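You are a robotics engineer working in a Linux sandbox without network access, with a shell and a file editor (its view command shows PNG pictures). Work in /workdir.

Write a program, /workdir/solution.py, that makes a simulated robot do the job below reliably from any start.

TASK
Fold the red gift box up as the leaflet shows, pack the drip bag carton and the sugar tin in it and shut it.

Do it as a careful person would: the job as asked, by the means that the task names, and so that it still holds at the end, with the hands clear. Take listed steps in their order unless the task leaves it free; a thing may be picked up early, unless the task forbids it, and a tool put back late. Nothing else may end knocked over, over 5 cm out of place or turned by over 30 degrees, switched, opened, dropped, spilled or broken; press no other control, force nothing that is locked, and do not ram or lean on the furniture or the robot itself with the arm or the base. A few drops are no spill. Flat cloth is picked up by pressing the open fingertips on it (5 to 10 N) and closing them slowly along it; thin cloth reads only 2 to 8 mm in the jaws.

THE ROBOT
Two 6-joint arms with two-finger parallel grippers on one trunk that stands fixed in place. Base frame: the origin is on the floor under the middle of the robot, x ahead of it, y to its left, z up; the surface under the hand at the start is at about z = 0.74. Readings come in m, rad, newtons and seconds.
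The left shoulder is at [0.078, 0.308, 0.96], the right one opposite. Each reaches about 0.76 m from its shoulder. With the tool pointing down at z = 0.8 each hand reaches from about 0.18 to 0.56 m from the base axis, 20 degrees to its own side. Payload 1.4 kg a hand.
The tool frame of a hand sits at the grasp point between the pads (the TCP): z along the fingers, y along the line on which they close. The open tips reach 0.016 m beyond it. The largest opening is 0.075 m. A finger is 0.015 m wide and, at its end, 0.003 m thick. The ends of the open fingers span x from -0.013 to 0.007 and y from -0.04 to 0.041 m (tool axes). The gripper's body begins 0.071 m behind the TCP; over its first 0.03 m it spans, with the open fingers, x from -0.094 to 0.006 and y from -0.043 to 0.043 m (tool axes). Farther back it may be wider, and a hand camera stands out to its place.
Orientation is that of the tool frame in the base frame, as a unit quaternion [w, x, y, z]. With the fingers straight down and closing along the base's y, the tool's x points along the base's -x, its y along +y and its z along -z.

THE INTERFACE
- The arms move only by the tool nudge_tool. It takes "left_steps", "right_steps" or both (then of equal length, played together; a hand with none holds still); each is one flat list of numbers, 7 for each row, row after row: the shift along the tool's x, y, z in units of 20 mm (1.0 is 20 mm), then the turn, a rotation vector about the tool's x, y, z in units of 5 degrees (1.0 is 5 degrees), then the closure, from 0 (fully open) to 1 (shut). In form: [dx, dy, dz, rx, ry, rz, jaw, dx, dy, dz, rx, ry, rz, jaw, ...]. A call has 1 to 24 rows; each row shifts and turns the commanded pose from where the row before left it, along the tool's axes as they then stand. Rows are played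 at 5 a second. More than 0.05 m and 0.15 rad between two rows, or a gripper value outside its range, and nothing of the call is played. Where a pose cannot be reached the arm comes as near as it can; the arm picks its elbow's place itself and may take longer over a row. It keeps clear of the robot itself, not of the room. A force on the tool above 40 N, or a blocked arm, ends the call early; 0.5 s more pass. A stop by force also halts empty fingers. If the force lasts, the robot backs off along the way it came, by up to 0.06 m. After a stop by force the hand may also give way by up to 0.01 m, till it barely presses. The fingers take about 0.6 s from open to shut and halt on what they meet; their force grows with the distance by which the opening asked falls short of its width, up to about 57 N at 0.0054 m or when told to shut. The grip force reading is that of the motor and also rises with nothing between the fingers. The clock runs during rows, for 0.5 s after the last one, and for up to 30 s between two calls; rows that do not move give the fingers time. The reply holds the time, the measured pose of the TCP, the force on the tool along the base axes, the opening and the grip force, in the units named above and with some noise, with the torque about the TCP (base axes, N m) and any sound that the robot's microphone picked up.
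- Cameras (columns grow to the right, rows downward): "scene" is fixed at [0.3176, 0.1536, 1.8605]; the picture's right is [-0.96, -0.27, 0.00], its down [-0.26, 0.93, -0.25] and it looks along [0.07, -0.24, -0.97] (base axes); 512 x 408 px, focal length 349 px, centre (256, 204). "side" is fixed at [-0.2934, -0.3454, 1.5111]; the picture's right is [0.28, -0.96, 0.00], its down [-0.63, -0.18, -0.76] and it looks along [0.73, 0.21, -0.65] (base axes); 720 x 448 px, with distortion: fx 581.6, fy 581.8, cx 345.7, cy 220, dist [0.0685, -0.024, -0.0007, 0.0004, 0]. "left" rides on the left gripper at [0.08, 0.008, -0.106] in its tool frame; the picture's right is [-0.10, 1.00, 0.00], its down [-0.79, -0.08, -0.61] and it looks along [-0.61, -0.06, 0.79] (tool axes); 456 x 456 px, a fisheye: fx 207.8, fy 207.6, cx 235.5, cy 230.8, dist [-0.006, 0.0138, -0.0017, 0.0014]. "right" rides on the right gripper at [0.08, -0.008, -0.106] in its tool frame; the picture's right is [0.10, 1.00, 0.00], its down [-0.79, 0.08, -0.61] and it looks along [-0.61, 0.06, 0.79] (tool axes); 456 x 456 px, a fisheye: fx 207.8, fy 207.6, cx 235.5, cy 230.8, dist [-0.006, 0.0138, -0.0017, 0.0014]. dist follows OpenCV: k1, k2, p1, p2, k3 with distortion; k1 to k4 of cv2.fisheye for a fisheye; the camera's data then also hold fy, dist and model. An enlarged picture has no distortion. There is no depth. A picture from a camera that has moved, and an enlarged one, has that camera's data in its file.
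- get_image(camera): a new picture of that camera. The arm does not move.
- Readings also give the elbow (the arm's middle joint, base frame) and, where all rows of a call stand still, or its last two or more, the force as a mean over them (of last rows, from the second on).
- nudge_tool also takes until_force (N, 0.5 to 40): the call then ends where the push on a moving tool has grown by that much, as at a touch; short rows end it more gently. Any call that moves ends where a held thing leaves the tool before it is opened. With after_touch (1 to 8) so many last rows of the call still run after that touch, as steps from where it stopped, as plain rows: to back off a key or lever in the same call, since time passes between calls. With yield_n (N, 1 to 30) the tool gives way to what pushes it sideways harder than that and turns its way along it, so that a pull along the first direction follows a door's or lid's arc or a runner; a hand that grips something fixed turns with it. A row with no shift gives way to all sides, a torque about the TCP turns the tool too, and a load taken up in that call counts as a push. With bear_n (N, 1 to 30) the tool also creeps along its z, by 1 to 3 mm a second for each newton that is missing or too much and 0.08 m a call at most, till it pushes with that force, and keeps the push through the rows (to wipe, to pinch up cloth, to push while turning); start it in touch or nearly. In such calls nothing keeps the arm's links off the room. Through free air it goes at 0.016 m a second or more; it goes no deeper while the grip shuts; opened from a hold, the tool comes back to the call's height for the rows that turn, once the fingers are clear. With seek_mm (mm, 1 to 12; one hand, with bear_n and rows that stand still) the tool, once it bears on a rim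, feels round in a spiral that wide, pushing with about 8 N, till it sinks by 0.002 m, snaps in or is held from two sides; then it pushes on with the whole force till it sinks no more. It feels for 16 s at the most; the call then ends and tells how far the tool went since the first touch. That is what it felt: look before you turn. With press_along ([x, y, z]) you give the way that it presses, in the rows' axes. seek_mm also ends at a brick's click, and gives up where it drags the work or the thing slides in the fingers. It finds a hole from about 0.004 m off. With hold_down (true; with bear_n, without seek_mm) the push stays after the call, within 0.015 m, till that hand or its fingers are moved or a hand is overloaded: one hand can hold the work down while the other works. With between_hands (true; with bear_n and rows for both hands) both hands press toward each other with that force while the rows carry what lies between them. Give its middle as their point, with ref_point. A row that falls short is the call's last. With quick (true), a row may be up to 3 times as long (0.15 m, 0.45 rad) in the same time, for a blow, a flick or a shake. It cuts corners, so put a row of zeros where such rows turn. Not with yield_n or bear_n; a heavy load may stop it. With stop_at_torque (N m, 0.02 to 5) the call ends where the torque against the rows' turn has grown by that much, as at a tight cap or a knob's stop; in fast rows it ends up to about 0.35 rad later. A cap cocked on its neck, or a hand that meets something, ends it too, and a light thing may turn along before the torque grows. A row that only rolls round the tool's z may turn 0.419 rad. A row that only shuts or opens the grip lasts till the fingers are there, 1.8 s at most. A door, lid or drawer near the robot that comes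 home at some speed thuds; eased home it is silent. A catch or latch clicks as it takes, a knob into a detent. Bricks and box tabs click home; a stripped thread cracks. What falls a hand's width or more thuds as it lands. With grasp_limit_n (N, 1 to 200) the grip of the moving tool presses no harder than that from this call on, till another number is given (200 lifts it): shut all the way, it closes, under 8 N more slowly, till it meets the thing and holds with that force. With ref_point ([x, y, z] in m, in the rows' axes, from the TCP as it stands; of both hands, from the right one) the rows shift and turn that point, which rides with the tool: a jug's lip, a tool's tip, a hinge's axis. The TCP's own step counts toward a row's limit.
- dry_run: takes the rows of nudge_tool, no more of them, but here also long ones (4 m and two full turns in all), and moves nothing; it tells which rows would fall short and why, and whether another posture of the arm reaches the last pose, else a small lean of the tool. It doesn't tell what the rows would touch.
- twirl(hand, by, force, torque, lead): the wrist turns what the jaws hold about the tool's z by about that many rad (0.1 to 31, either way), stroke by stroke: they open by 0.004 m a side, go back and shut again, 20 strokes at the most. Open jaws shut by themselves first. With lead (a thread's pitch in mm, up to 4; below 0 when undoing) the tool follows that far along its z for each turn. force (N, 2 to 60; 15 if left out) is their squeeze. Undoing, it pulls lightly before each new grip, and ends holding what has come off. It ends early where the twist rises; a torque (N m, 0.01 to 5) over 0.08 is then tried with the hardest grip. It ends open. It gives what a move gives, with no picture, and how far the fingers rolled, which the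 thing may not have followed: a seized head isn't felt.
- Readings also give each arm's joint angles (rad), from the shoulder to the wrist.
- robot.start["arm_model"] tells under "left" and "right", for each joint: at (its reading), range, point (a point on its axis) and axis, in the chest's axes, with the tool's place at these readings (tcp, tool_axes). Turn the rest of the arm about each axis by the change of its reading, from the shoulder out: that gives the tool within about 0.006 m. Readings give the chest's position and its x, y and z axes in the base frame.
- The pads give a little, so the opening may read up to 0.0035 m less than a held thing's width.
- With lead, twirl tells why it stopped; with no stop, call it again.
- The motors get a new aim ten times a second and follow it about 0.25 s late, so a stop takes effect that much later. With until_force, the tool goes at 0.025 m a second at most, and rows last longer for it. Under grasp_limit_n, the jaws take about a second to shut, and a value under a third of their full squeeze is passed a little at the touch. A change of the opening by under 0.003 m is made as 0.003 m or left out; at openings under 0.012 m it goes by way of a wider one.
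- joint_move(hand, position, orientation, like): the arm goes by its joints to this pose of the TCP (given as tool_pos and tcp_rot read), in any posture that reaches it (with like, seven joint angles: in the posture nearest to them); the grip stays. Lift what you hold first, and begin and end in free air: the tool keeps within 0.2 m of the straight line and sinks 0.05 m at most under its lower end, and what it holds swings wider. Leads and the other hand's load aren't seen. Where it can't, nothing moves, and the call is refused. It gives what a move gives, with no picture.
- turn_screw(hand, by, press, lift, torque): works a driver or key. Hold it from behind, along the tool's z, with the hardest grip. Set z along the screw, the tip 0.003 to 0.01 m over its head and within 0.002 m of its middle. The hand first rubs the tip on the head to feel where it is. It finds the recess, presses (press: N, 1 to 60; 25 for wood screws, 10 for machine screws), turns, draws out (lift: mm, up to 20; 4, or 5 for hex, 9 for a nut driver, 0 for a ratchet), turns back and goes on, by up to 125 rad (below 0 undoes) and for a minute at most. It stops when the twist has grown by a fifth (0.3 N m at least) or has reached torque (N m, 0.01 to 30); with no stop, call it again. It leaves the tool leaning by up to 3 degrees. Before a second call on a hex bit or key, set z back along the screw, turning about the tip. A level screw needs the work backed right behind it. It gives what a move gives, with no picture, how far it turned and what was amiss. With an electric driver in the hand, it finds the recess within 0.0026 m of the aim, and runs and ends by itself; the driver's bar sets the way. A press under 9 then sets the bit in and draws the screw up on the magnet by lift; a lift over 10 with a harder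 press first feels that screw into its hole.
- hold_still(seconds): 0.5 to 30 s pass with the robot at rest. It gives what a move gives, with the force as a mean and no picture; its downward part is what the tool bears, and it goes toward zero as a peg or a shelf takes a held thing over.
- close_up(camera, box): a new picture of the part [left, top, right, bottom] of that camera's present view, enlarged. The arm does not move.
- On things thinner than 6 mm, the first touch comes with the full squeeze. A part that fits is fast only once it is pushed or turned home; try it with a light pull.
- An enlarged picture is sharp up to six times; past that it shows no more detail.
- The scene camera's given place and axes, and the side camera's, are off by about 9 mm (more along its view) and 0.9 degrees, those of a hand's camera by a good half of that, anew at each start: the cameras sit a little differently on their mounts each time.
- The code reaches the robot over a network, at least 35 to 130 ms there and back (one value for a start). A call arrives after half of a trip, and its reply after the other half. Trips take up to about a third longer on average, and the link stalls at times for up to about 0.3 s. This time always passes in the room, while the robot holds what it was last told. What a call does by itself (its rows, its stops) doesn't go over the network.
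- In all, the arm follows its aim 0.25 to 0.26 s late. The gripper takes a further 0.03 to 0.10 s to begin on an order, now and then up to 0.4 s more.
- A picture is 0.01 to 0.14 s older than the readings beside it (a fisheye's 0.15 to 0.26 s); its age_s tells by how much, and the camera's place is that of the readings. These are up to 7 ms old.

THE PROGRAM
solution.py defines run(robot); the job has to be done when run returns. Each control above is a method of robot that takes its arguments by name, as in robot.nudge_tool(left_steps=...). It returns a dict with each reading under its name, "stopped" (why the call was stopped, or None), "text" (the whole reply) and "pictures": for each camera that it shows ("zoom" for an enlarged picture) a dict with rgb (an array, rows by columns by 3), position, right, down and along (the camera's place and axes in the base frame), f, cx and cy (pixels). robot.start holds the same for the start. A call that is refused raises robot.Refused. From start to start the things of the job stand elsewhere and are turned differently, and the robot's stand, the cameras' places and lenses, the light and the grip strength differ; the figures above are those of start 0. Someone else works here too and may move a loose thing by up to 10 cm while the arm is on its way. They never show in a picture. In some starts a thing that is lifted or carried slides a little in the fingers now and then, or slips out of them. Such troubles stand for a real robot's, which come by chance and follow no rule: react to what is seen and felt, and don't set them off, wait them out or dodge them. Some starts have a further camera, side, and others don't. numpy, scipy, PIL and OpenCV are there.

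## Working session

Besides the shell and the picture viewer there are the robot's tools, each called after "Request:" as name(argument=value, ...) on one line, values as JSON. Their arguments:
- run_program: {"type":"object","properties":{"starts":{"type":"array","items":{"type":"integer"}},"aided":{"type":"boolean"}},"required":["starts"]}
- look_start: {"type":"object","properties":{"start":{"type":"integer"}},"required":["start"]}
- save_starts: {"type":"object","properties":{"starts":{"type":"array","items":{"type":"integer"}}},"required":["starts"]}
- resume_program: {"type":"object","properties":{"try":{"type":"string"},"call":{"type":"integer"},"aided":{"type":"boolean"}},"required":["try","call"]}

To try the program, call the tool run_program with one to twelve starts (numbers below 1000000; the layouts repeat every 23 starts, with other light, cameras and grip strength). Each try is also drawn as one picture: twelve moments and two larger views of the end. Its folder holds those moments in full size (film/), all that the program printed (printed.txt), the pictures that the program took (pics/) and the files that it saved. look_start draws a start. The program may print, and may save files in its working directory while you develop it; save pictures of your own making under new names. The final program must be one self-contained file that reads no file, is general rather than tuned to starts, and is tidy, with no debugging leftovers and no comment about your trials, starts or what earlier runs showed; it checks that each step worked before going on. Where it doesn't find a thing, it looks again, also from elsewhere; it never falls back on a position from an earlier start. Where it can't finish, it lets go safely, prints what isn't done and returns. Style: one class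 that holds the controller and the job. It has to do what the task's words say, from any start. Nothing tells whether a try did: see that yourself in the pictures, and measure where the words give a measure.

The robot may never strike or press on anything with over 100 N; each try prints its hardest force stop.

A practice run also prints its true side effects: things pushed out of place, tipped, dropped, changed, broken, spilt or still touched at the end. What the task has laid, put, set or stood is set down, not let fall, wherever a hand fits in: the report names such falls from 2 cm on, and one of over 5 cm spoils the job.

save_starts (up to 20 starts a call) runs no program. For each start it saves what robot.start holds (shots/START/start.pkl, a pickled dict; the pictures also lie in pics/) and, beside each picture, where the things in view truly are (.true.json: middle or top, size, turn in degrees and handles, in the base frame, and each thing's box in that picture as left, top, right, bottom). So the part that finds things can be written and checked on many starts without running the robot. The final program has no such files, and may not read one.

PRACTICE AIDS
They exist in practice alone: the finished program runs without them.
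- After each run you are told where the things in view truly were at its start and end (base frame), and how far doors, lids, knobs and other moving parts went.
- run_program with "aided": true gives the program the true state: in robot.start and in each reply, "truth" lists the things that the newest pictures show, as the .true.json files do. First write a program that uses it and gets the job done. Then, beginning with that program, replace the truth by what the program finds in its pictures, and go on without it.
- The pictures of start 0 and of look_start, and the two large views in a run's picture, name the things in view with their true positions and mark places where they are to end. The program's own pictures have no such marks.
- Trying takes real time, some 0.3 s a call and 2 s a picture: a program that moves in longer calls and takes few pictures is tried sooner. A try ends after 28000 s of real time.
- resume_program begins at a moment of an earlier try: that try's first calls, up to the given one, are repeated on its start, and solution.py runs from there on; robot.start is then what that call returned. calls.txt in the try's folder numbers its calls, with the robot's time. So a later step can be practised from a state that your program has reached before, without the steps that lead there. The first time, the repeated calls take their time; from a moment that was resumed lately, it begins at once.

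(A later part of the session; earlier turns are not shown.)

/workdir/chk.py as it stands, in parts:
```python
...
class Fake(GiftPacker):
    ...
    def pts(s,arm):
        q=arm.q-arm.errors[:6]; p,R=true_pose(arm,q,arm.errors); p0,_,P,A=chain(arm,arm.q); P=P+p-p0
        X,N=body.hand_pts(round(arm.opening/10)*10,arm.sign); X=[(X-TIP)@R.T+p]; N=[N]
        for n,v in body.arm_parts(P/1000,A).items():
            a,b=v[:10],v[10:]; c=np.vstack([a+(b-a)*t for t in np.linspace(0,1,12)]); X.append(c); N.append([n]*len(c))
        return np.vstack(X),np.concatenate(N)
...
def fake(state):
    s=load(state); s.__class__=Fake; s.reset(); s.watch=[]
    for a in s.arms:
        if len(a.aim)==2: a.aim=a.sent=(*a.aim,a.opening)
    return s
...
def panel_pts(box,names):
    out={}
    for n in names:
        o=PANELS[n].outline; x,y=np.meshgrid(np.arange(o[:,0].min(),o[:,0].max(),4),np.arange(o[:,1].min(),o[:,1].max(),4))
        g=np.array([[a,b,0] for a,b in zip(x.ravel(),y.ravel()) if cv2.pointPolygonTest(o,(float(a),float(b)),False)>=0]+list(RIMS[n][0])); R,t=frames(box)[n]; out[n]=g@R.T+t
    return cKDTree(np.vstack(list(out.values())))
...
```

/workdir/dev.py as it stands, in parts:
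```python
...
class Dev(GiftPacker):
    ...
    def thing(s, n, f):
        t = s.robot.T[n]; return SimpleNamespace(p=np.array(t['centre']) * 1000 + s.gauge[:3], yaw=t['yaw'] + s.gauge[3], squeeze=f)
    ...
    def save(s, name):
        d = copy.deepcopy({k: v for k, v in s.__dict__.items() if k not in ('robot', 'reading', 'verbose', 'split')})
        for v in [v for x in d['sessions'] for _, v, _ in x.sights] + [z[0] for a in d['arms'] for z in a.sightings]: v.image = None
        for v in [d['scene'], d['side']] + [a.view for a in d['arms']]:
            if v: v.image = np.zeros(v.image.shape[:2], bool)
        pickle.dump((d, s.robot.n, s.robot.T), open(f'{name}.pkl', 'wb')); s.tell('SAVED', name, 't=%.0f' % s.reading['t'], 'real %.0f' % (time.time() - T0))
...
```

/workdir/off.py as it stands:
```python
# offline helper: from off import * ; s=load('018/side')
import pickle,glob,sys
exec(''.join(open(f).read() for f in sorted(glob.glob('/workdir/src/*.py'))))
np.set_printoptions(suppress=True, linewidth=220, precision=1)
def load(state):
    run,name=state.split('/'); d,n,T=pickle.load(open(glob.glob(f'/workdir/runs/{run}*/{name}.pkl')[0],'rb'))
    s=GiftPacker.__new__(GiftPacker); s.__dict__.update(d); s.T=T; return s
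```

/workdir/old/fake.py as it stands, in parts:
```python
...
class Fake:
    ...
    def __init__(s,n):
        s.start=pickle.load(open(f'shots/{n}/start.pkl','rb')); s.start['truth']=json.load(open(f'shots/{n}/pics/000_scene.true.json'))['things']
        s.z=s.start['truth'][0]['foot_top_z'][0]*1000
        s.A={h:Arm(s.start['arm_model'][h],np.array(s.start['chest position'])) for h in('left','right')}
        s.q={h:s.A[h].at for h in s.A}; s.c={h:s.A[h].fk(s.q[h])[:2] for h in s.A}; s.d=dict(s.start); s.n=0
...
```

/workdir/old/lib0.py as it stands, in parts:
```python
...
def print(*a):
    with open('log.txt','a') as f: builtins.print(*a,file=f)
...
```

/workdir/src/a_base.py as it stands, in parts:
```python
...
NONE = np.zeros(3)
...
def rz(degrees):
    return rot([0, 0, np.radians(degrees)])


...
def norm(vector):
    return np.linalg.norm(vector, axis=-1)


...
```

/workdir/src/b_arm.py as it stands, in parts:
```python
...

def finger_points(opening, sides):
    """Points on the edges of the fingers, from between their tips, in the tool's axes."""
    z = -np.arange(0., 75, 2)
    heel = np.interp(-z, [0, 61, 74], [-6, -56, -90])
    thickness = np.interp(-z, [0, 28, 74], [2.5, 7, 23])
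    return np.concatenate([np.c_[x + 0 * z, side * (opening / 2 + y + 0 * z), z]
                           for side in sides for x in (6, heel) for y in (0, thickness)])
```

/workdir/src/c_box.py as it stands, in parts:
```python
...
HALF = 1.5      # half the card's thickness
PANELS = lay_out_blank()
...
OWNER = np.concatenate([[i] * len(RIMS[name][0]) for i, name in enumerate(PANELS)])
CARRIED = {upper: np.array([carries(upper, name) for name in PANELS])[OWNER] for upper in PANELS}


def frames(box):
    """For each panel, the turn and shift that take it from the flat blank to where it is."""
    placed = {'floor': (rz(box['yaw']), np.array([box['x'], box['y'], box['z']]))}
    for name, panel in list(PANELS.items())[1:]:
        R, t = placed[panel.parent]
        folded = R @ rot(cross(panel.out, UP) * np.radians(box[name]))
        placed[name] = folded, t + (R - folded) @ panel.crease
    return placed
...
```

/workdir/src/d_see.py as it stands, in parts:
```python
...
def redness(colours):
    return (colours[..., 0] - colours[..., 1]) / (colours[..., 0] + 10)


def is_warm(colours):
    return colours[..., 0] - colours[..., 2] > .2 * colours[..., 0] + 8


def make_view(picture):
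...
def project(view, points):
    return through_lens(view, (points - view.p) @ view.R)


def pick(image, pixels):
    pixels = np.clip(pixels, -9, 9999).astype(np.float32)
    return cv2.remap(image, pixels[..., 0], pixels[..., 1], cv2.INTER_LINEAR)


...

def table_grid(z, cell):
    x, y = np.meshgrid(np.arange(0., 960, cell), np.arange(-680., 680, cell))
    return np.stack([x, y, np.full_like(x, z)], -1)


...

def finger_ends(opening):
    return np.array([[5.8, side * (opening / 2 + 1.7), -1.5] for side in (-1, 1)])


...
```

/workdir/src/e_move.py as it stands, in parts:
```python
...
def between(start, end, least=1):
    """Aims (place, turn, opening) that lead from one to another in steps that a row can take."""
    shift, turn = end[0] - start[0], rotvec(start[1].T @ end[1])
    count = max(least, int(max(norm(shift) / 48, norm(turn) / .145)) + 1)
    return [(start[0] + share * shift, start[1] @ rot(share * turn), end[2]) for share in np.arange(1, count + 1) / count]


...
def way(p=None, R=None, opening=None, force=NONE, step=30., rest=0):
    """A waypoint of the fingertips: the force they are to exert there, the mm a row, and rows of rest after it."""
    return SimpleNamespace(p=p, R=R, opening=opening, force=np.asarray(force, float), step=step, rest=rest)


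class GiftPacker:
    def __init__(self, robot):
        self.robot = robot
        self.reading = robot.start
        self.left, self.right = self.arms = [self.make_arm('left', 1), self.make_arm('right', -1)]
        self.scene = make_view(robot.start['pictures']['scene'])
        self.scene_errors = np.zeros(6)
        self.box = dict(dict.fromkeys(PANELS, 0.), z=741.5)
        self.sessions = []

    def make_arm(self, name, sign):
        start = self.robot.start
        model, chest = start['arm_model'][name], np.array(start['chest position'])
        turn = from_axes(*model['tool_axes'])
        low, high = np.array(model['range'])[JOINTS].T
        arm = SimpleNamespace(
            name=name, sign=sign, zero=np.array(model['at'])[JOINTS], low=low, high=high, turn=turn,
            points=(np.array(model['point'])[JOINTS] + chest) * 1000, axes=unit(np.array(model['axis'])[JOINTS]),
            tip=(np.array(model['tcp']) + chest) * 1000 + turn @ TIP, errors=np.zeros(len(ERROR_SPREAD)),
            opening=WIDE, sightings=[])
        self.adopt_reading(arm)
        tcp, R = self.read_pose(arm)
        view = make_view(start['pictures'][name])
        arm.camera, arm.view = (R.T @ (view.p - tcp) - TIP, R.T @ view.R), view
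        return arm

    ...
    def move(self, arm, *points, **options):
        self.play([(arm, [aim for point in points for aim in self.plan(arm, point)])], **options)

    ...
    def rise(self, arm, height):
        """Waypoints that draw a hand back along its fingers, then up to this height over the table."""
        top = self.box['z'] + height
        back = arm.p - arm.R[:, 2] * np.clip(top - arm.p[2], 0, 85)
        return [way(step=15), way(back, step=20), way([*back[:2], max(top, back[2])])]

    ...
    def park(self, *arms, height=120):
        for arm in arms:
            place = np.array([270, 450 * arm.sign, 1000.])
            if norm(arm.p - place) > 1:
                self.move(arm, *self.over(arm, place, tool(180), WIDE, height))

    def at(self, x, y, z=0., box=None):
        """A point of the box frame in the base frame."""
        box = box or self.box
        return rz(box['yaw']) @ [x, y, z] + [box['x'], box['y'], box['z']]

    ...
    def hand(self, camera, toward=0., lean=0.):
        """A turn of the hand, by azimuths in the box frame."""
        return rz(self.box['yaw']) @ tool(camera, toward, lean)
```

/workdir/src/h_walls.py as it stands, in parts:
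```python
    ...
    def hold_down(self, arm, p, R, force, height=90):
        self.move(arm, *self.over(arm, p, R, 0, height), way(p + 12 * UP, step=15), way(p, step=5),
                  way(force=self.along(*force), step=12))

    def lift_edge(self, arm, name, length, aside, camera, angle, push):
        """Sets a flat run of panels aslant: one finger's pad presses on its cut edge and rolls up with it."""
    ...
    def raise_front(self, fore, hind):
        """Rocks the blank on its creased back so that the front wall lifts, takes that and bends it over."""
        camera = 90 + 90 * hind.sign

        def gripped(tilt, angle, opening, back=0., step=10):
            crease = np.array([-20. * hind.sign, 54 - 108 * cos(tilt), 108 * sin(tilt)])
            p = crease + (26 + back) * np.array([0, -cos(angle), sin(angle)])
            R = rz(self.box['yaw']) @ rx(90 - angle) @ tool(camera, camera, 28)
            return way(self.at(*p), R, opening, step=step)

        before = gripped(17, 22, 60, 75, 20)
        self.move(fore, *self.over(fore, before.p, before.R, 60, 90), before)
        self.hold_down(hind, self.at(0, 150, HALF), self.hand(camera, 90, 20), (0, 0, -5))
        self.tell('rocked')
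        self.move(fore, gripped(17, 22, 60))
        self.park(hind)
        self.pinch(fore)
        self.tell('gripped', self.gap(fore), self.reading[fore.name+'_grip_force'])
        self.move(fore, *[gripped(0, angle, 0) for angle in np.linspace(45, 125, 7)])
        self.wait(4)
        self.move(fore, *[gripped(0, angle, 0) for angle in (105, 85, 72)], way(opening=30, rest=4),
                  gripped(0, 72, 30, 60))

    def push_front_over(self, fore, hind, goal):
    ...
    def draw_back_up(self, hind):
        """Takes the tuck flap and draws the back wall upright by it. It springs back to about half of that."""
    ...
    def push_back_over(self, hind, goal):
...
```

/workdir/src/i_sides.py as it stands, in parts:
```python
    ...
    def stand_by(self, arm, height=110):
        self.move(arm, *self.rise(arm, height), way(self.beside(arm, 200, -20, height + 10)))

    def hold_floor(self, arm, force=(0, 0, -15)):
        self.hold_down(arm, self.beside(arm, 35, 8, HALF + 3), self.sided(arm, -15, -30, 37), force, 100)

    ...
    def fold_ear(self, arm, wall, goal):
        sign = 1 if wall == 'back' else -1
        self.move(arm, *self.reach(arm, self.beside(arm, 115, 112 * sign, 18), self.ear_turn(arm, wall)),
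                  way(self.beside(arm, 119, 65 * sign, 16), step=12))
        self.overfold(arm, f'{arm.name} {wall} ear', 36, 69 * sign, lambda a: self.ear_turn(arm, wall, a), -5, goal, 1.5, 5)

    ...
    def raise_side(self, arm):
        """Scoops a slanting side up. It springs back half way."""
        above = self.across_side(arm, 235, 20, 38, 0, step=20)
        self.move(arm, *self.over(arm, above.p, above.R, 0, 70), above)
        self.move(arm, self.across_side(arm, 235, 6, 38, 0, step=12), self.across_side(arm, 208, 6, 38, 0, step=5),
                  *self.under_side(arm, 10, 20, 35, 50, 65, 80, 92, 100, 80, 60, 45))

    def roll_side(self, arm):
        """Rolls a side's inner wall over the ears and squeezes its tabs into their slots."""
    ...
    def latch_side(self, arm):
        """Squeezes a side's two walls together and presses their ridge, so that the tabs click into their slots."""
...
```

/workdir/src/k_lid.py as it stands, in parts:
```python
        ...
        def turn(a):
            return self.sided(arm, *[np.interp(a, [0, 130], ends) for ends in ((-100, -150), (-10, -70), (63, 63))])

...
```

View /workdir/m0.png

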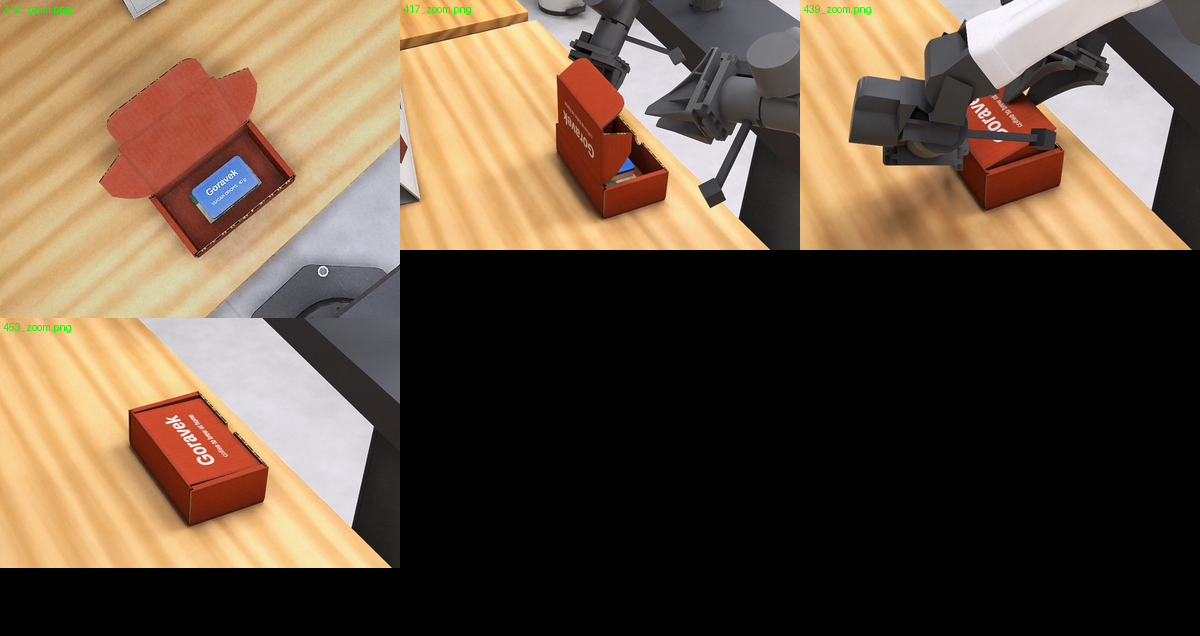

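```bash
cd /workdir
cat > t.py <<'E'
from chk import *
import json
s=fake('018/side'); L,F=s.left,s.right
s.relocate=lambda:0
s.box.update(x=420,y=-50,yaw=0)
Z=np.zeros((340,240,3),np.uint8)   # 4mm cells: row=y+680, col=x
col=[0]
def mark(X):
    X=X[X[:,2]-s.box['z']<26]; Z[((X[:,1]+680)/4).astype(int),(X[:,0]/4).astype(int),col[0]]=255
o=GiftPacker.order
def order(self,arm):
    r=o(self,arm); mark(self.pts(arm)[0]); return r
Fake.order=order
def bx(**k):
    s.box.update({a.replace('_',' '):b for a,b in k.items()}); mark(panel_pts(s.box,PANELS).data)
bx()
s.hold_down(F,s.at(0,100,HALF),s.hand(180,-90,40),(0,3,-24)); s.lift_edge(L,'lid',156.6,0,180,28,9); bx(lid=7)
s.raise_front(F,L); s.push_front_over(F,L,160); bx(front=90); s.move(L,*s.rise(L,120),way(s.at(0,220,120)))
s.hold_down(F,s.at(0,-12,HALF),s.hand(180,-90,25),(0,0,-22)); s.draw_back_up(L); s.push_back_over(L,160); bx(back=90,lid=-35); s.park(L,F)
col[0]=1
for a in np.linspace(0,1,30): bx(x=420-20*a,y=-50+50*a,yaw=-90*a)
col[0]=2
for A,B in ((F,L),(L,F)):
    s.stand_by(B); s.hold_floor(A); s.fold_ear(B,'back',152); s.fold_ear(B,'front',152)
for A in (F,L):
    s.lift_edge(A,A.name+' outer',123,-40,-90,28,7); s.raise_side(A); s.roll_side(A); s.latch_side(A); s.stand_by(A)
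np.save('zone.npy',Z)
tiles=[]; names=set()
for n in range(23):
    st=pickle.load(open(f'shots/{n}/start.pkl','rb')); v=make_view(st['pictures']['scene'])
    im=pick(v.image,project(v,table_grid(741,4))).astype(np.uint8)
    for c,cc in zip(range(3),((255,0,255),(0,255,0),(0,0,255))):
        m=cv2.morphologyEx(Z[...,c],cv2.MORPH_CLOSE,np.ones((7,7))); cv2.drawContours(im,cv2.findContours(m,0,1)[0],-1,cc,1)
    im=np.ascontiguousarray(im.transpose(1,0,2)[::-1,::-1][10:215]); cv2.putText(im,str(n),(4,200),0,.6,(255,255,0),2); tiles.append(im)
    for t in (lambda j: j if isinstance(j,list) else j.get('things',j))(json.load(open(f'shots/{n}/pics/000_scene.true.json'))): names.add(t['name'])
tiles.append(tiles[0]*0)
cv2.imwrite('m0.png',np.vstack([np.hstack(tiles[i:i+4]) for i in range(0,24,4)])[...,::-1]); print([n for n in names if 'gift' not in n])
E
python t.py
```

```text
Traceback (most recent call last):
  File "/workdir/t.py", line 18, in <module>
    s.raise_front(F,L); s.push_front_over(F,L,160); bx(front=90); s.move(L,*s.rise(L,120),way(s.at(0,220,120)))
    ~~~~~~~~~~~~~^^^^^
  File "<string>", line 885, in raise_front
AttributeError: 'Fake' object has no attribute 'reading'
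```

View /workdir/m0.png

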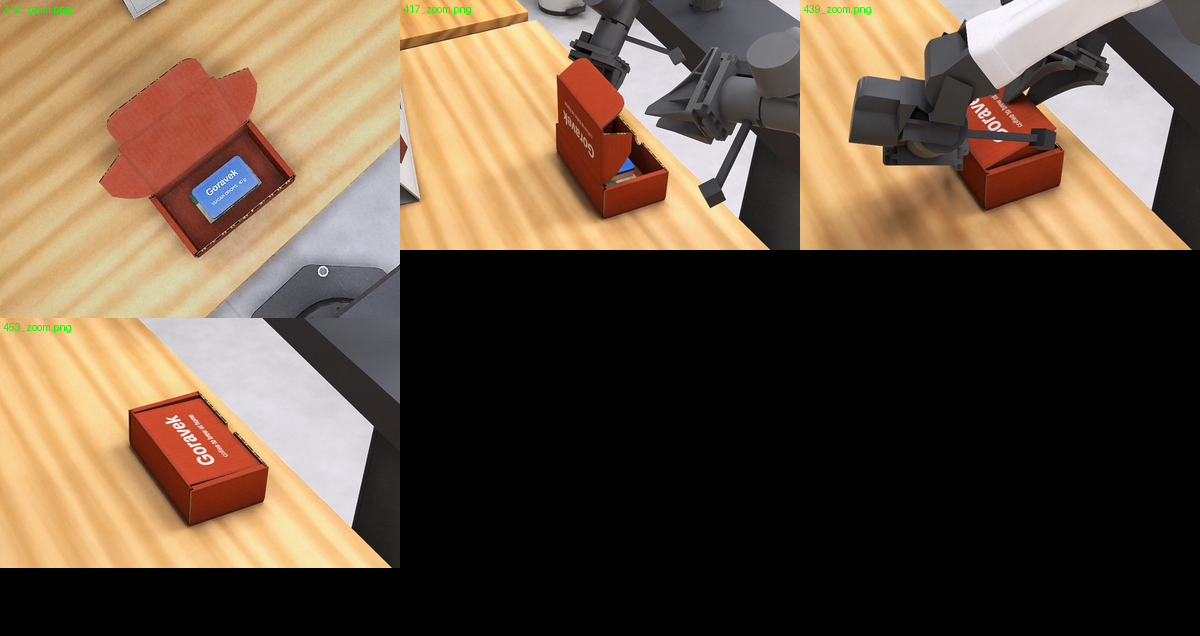

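```bash
cd /workdir && sed -i "s/self.tell('gripped', self.gap(fore), self.reading\[fore.name+'_grip_force'\])/self.tell('gripped')/" src/h_walls.py && python t.py
```

```text
['leaflet', 'drip bag carton', 'sugar tin']
```

View /workdir/m0.png

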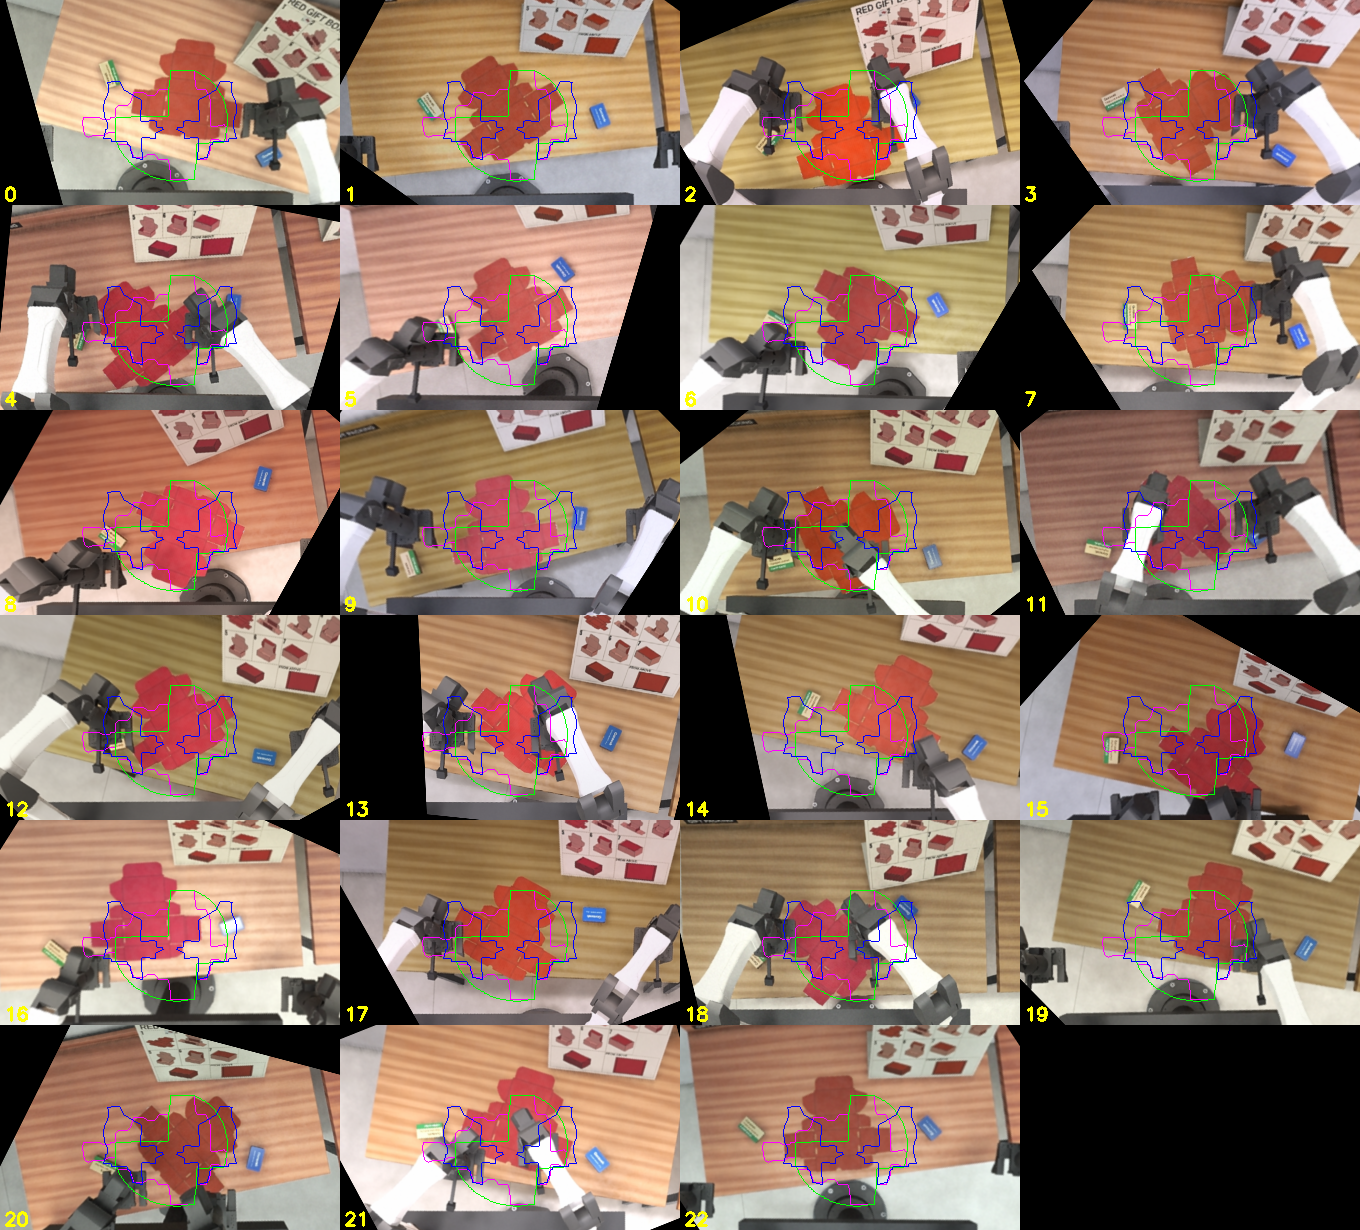

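```bash
cd /workdir && cat > t.py <<'E'
from off import *
import json
def things(n,cam='scene'):
    j=json.load(open(f'shots/{n}/pics/000_{cam}.true.json')); j=j if isinstance(j,list) else j.get('things',j)
    return {t['name']:t for t in j}
tiles=[]
for name in ('drip bag carton','sugar tin'):
  for n in range(23):
    st=pickle.load(open(f'shots/{n}/start.pkl','rb')); best=None
    for cam in ('scene','left','right'):
        T=things(n,cam)
        if name not in T: continue
        v=make_view(st['pictures'][cam]); c=np.array(T[name]['centre'])*1000+[0,0,9]; r=norm(v.p-c)/v.focus[0]
        if best is None or r<best[0]: best=(r,v,c,T[name]['yaw'],cam)
    if best is None: continue
    r,v,c,yaw,cam=best; x,y=np.meshgrid(np.arange(-80,80,1.3),np.arange(55,-55,-1.3)); g=np.stack([x,y,0*x],-1)@rz(yaw).T+c
    im=pick(np.asarray(st['pictures'][cam]['rgb']),project(v,g)).astype(np.uint8); cv2.putText(im,f'{n}{cam[0]}',(1,10),0,.35,(0,0,0),1); tiles.append(im)
while len(tiles)%10: tiles.append(tiles[0]*0)
cv2.imwrite('m0.png',np.vstack([np.hstack(tiles[i:i+10]) for i in range(0,len(tiles),10)])[...,::-1])
print(np.array([pickle.load(open(f'shots/{n}/start.pkl','rb'))['pictures']['scene']['position'] for n in range(23)]).T*1000//10)
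print(things(1)['leaflet'], things(1)['sugar tin'])
E
python t.py; ls runs/066_start1/pics | head -5; python -c "
from PIL import Image; import glob
for f in glob.glob('/workdir/runs/066*/pics/*.png')+sorted(glob.glob('/workdir/runs/018*/pics/*zoom.png'))[:2]: print(f[-25:],Image.open(f).size)"; df -h /workdir | tail -1; du -sh runs
```

```text
[[ 31.  25.  12.  10.  25.  44.  33.  15.  34.  24.  22.  20.   6.  11.  37.  65.  60.   8.  15.  35.  61.  12.  41.]
 [ 15.   4. -18.  27.   6. -46. -41.  18. -43. -30. -15.  25. -30. -16.   5. -23. -14. -34.  -6.  -3. -20. -21.   4.]
 [186. 186. 183. 186. 177. 178. 180. 188. 176. 180. 183. 179. 178. 184. 188. 177. 185. 215. 185. 187. 174. 217. 188.]]
378_zoom.json
378_zoom.png
417_zoom.json
417_zoom.png
439_zoom.json
_start1/pics/417_zoom.png (720, 450)
_start1/pics/439_zoom.png (720, 450)
_start1/pics/378_zoom.png (512, 408)
_start1/pics/453_zoom.png (720, 450)
_start1/pics/004_zoom.png (512, 408)
_start1/pics/008_zoom.png (456, 456)
/dev/vda        252G  2.2G   80G   3% /
661M	runsTraceback (most recent call last):
  File "/workdir/t.py", line 21, in <module>
    print(things(1)['leaflet'], things(1)['sugar tin'])
          ~~~~~~~~~^^^^^^^^^^^
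KeyError: 'leaflet'
```

View /workdir/m0.png

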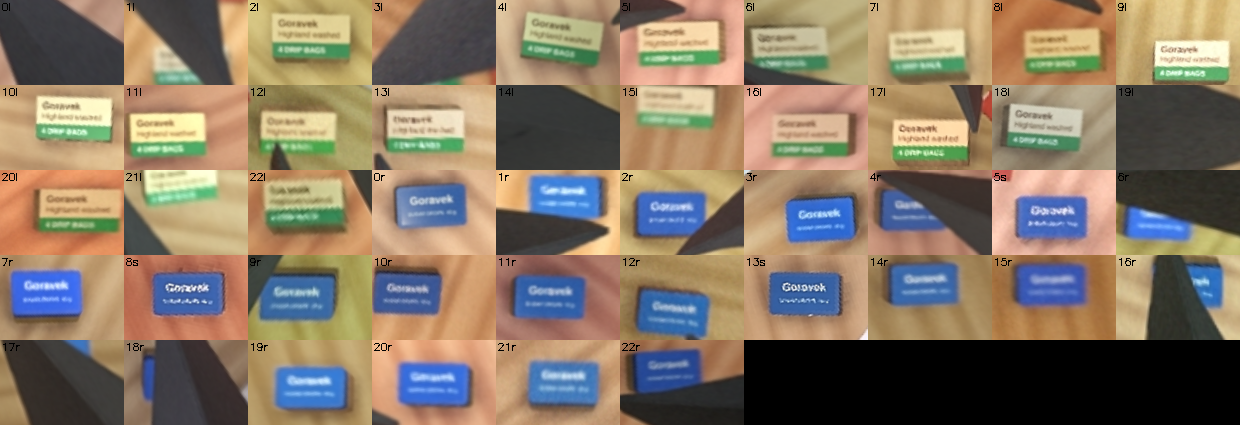

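```bash
cd /workdir && python - <<'E'
p='src/d_see.py'; t=open(p).read()
i=t.index('def table_grid('); j=t.index('def finger_ends(')
t=t[:i]+'''def grid_around(p, half, cell):
    """Points of a level square."""
    x, y = np.meshgrid(*[np.arange(-half, half + 1., cell)] * 2)
    return np.stack([x, y, 0 * x], -1) + p


def table_grid(z):
    return grid_around([400, 0, z], 680, 4)[:, 70:-30]


def stamp(grid, *outlines):
    """A mask of polygons on a level grid."""
    mask, cell = np.zeros(grid.shape[:2], np.float32), norm(grid[0, 1] - grid[0, 0])
    for outline in outlines:
        cv2.fillPoly(mask, [np.round((outline - grid[0, 0, :2]) / cell * 8).astype(np.int32)], 1, shift=3)
    return mask


def laid(outline, x, y, yaw):
    return outline @ rz(yaw)[:2, :2].T + [x, y]


def oblong(length, width):
    return np.array([(-1, -1), (1, -1), (1, 1), (-1, 1)]) * [length / 2, width / 2]


def search_blank(view, z):
    """The place and turn of the flat blank that fit a view best, and how well, from 0 to 1."""
    grid = table_grid(z)
    colours = pick(view.image, project(view, grid))
    evidence = np.where(redness(colours) > view.limit, 1, -1. * is_warm(colours)).astype(np.float32)
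    best = (0, 0, 0, 0)
    for yaw in range(-180, 180, 3):
        shape = stamp(grid_around(NONE, 320, 4), *[laid(panel.outline, 0, 0, yaw) for panel in PANELS.values()])
        kernel = 2 * shape - cv2.dilate(shape, np.ones((9, 9)))
        _, score, _, (i, j) = cv2.minMaxLoc(cv2.filter2D(evidence, -1, kernel, borderType=cv2.BORDER_CONSTANT))
        best = max(best, (score / abs(kernel).sum(), *grid[j, i, :2], yaw))
    return best


def search_thing(view, thing, grid, step):
    """How well, from 0 to 1, a thing's coloured mark shows on a level grid, and the thing's place and turn."""
    colours = pick(view.image, project(view, grid)) + 10
    tint = np.clip(colours @ thing.tint / colours.sum(-1), *thing.tint_range).astype(np.float32)
    around, best = grid_around(NONE, 72, norm(grid[0, 1] - grid[0, 0])), (0, 0, 0, 0)
    for yaw in range(0, 180, step):
        mark, area = [stamp(around, laid(oblong(*np.add(thing.mark, rim)), 0, 0, yaw)) for rim in (0, 24)]
        kernel = mark - area * mark.sum() / area.sum()
        mean, square = [cv2.filter2D(tint ** power, -1, area / area.sum()) for power in (1, 2)]
        spread = np.sqrt((square - mean ** 2 + (np.ptp(thing.tint_range) / 12) ** 2) * area.sum() * (kernel ** 2).sum())
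        _, score, _, (i, j) = cv2.minMaxLoc(cv2.filter2D(tint, -1, kernel) / spread)
        best = max(best, (score, j, i, yaw))
    score, j, i, yaw = best

    def lettering(p):
        face = grid_around(NONE, 44, 1)[24:-24] @ rz(yaw).T + p
        return abs(np.diff(pick(view.image[..., 1], project(view, face)))).mean()

    return score, max([grid[j, i] + rz(yaw) @ [0, side * thing.mark_offset, 0] for side in (-1, 1)], key=lettering), yaw


def find_table(view, z):
    """Masks on the table's grid: where its top is seen, and all that lies between."""
    colours = pick(view.image, project(view, table_grid(z)))
    warmth = np.clip((colours[..., 0] - colours[..., 2]) / (colours[..., 0] + 10) * 600, 0, 255).astype(np.uint8)
    limit = cv2.threshold(warmth[colours[..., 0] > 0], 0, 1, cv2.THRESH_OTSU)[0]
    top = ((warmth > limit) | (colours[..., 0] > 250) & (warmth > limit / 2)).astype(np.uint8)
    top = cv2.morphologyEx(cv2.medianBlur(top, 5), cv2.MORPH_OPEN, np.ones((9, 9)))
    hull = cv2.convexHull(max(cv2.findContours(top, cv2.RETR_EXTERNAL, cv2.CHAIN_APPROX_SIMPLE)[0], key=cv2.contourArea))
    whole = cv2.fillConvexPoly(np.zeros_like(top), hull, 1)
    return top & whole, whole


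'''+t[j:]
open(p,'w').write(t)
p='src/c_box.py'; t=open(p).read()
t=t.replace('''for upper in PANELS}

''','''for upper in PANELS}

# The things to pack are known by a mark on their tops: the carton's green stripe, and all of the tin's blue lid.
CARTON = SimpleNamespace(name='drip bag carton', squeeze=7, mark=(100, 18), mark_offset=18.5,
                         tint=np.array([-1, 1.3, -.3]), tint_range=(.03, .25))
TIN = SimpleNamespace(name='sugar tin', squeeze=12, mark=(91, 55), mark_offset=0,
                      tint=np.array([-.7, -.3, 1]), tint_range=(-.08, .2))
THING_OUTLINE, THING_HEIGHT = (100, 55), 18

''',1)
open(p,'w').write(t)
p='src/b_arm.py'; t=open(p).read()
open(p,'w').write(t[:t.index('\n\ndef finger_points')])
E
cat > t.py <<'E'
from off import *
import json,time
def things(n,cam='scene'):
    j=json.load(open(f'shots/{n}/pics/000_{cam}.true.json')); j=j if isinstance(j,list) else j.get('things',j)
    return {t['name']:t for t in j}
tiles=[]
for n in range(23):
    st=pickle.load(open(f'shots/{n}/start.pkl','rb')); v=make_view(st['pictures']['scene']); T=things(n); g=table_grid(741)
    im=pick(v.image,project(v,g)).astype(np.uint8); out=''
    for m,cc in zip(find_table(v,741),((255,0,255),(0,255,0))): cv2.drawContours(im,cv2.findContours(m,1,1)[0],-1,cc,1)
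    for th in (CARTON,TIN):
        t0=time.time(); sc,p,yaw=search_thing(v,th,table_grid(759),9)
        cv2.drawContours(im,cv2.findContours(stamp(g,laid(oblong(100,55),*p[:2],yaw)).astype(np.uint8),1,1)[0],-1,(0,255,255),1)
        out+=' %.2f'%sc+(' %3d'%norm((p-np.array(T[th.name]['centre'])*1000)[:2]) if th.name in T else ' ---')
    print(n,out,end=' |')
    im=np.ascontiguousarray(im.transpose(1,0,2)[::-1,::-1][50:225]); cv2.putText(im,str(n),(4,170),0,.6,(255,255,0),2); tiles.append(im)
tiles.append(tiles[0]*0); print(time.time()-t0)
cv2.imwrite('m0.png',np.vstack([np.hstack(tiles[i:i+4]) for i in range(0,24,4)])[...,::-1])
E
python t.py
```

```text
0  0.78  13 0.82  10 |1  0.83  20 0.90   9 |2  0.53  17 0.53 905 |3  0.75  13 0.90  13 |4  0.67  12 0.62  25 |5  0.39  48 0.90   4 |6  0.77  25 0.90  12 |7  0.82  17 0.91  23 |8  0.71  15 0.84   7 |9  0.75  27 0.86  12 |10  0.77  12 0.80   5 |11  0.72   3 0.60  10 |12  0.49 625 0.87  16 |13  0.38 689 0.92   8 |14  0.74  10 0.92  17 |15  0.73  15 0.88  23 |16  0.72  28 0.80  17 |17  0.43 648 0.91  29 |18  0.26 617 0.91   3 |19  0.79  35 0.87  44 |20  0.78   6 0.87   5 |21  0.70  11 0.88  10 |22  0.71  40 0.86  27 |0.2583465576171875
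```

View /workdir/m0.png

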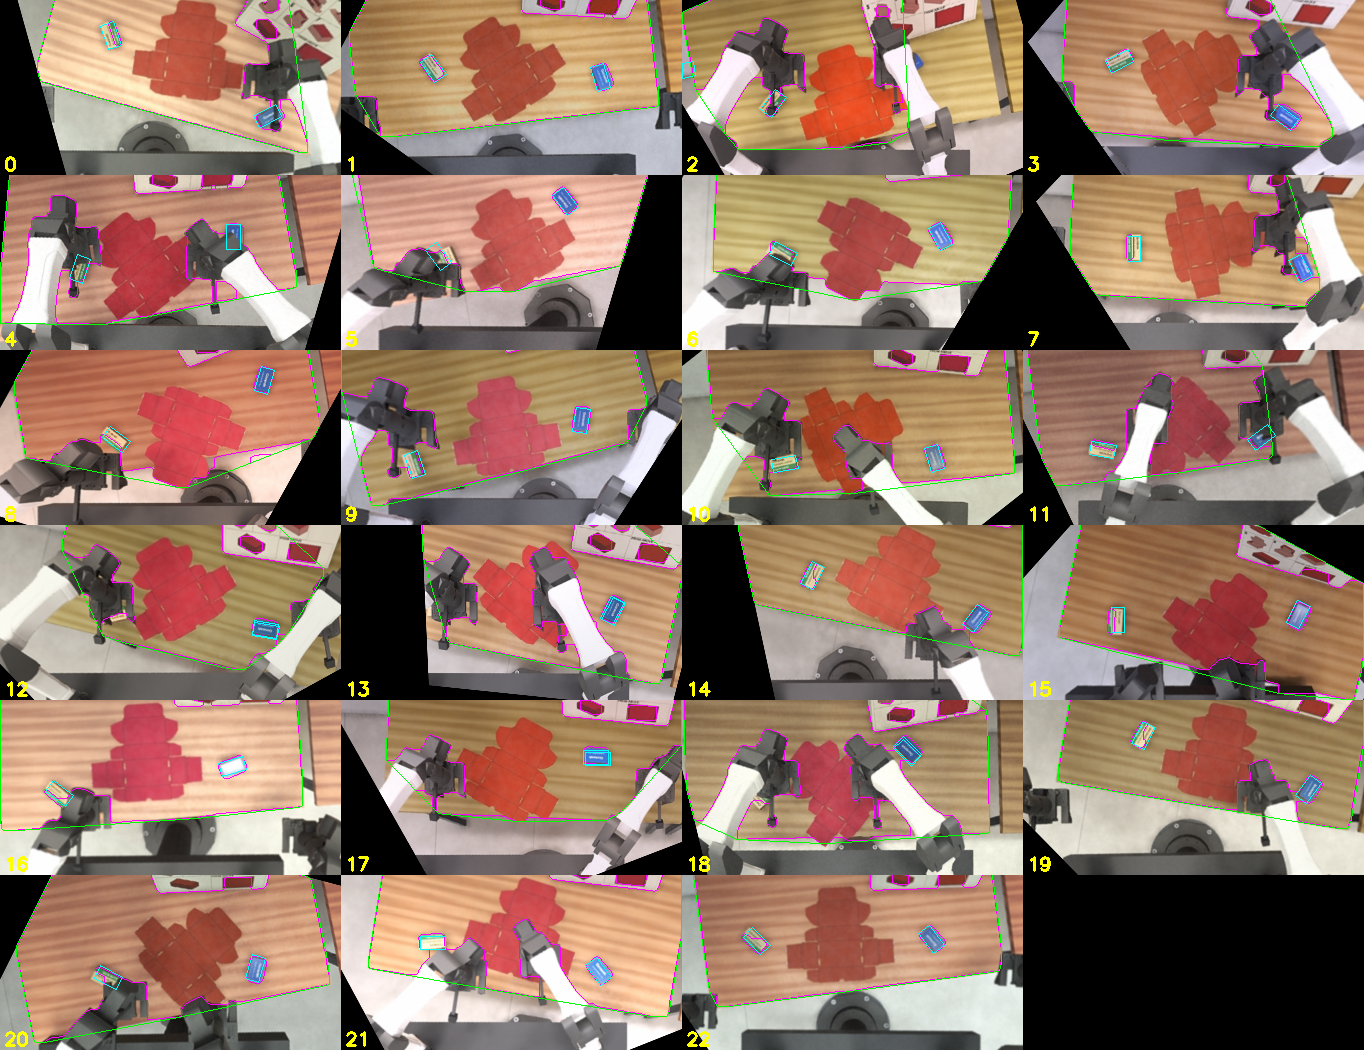

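```bash
cd /workdir && python - <<'E'
p='src/d_see.py'; t=open(p).read()
i=t.index('def find_table('); j=t.index('def finger_ends(')
t=t[:i]+'''def find_table(view, z):
    """Masks on the table's grid: where its bare top is seen, and all that lies between."""
    colours = pick(view.image, project(view, table_grid(z)))
    warmth = np.clip((colours[..., 0] - colours[..., 2]) / (colours[..., 0] + 10) * 600, 0, 255).astype(np.uint8)
    bare = (colours[..., 0] > 0) & (redness(colours) < view.limit)
    top = (bare & (warmth > cv2.threshold(warmth[bare], 0, 1, cv2.THRESH_OTSU)[0])).astype(np.uint8)
    top = cv2.morphologyEx(cv2.medianBlur(top, 5), cv2.MORPH_OPEN, np.ones((9, 9)))
    largest = max(cv2.findContours(top, cv2.RETR_EXTERNAL, cv2.CHAIN_APPROX_SIMPLE)[0], key=cv2.contourArea)
    whole = cv2.fillConvexPoly(np.zeros_like(top), cv2.convexHull(largest), 1)
    return top & whole, whole


'''+t[j:]
open(p,'w').write(t)
E
sed -i 's/for n in range(23):/for n in (0,5,6,8,16,21,11):/; s/range(0,24,4)/range(0,8,4)/; s/    print(n,out,end=. |.)//' t.py; python t.py
```

```text
0.25348734855651855
```

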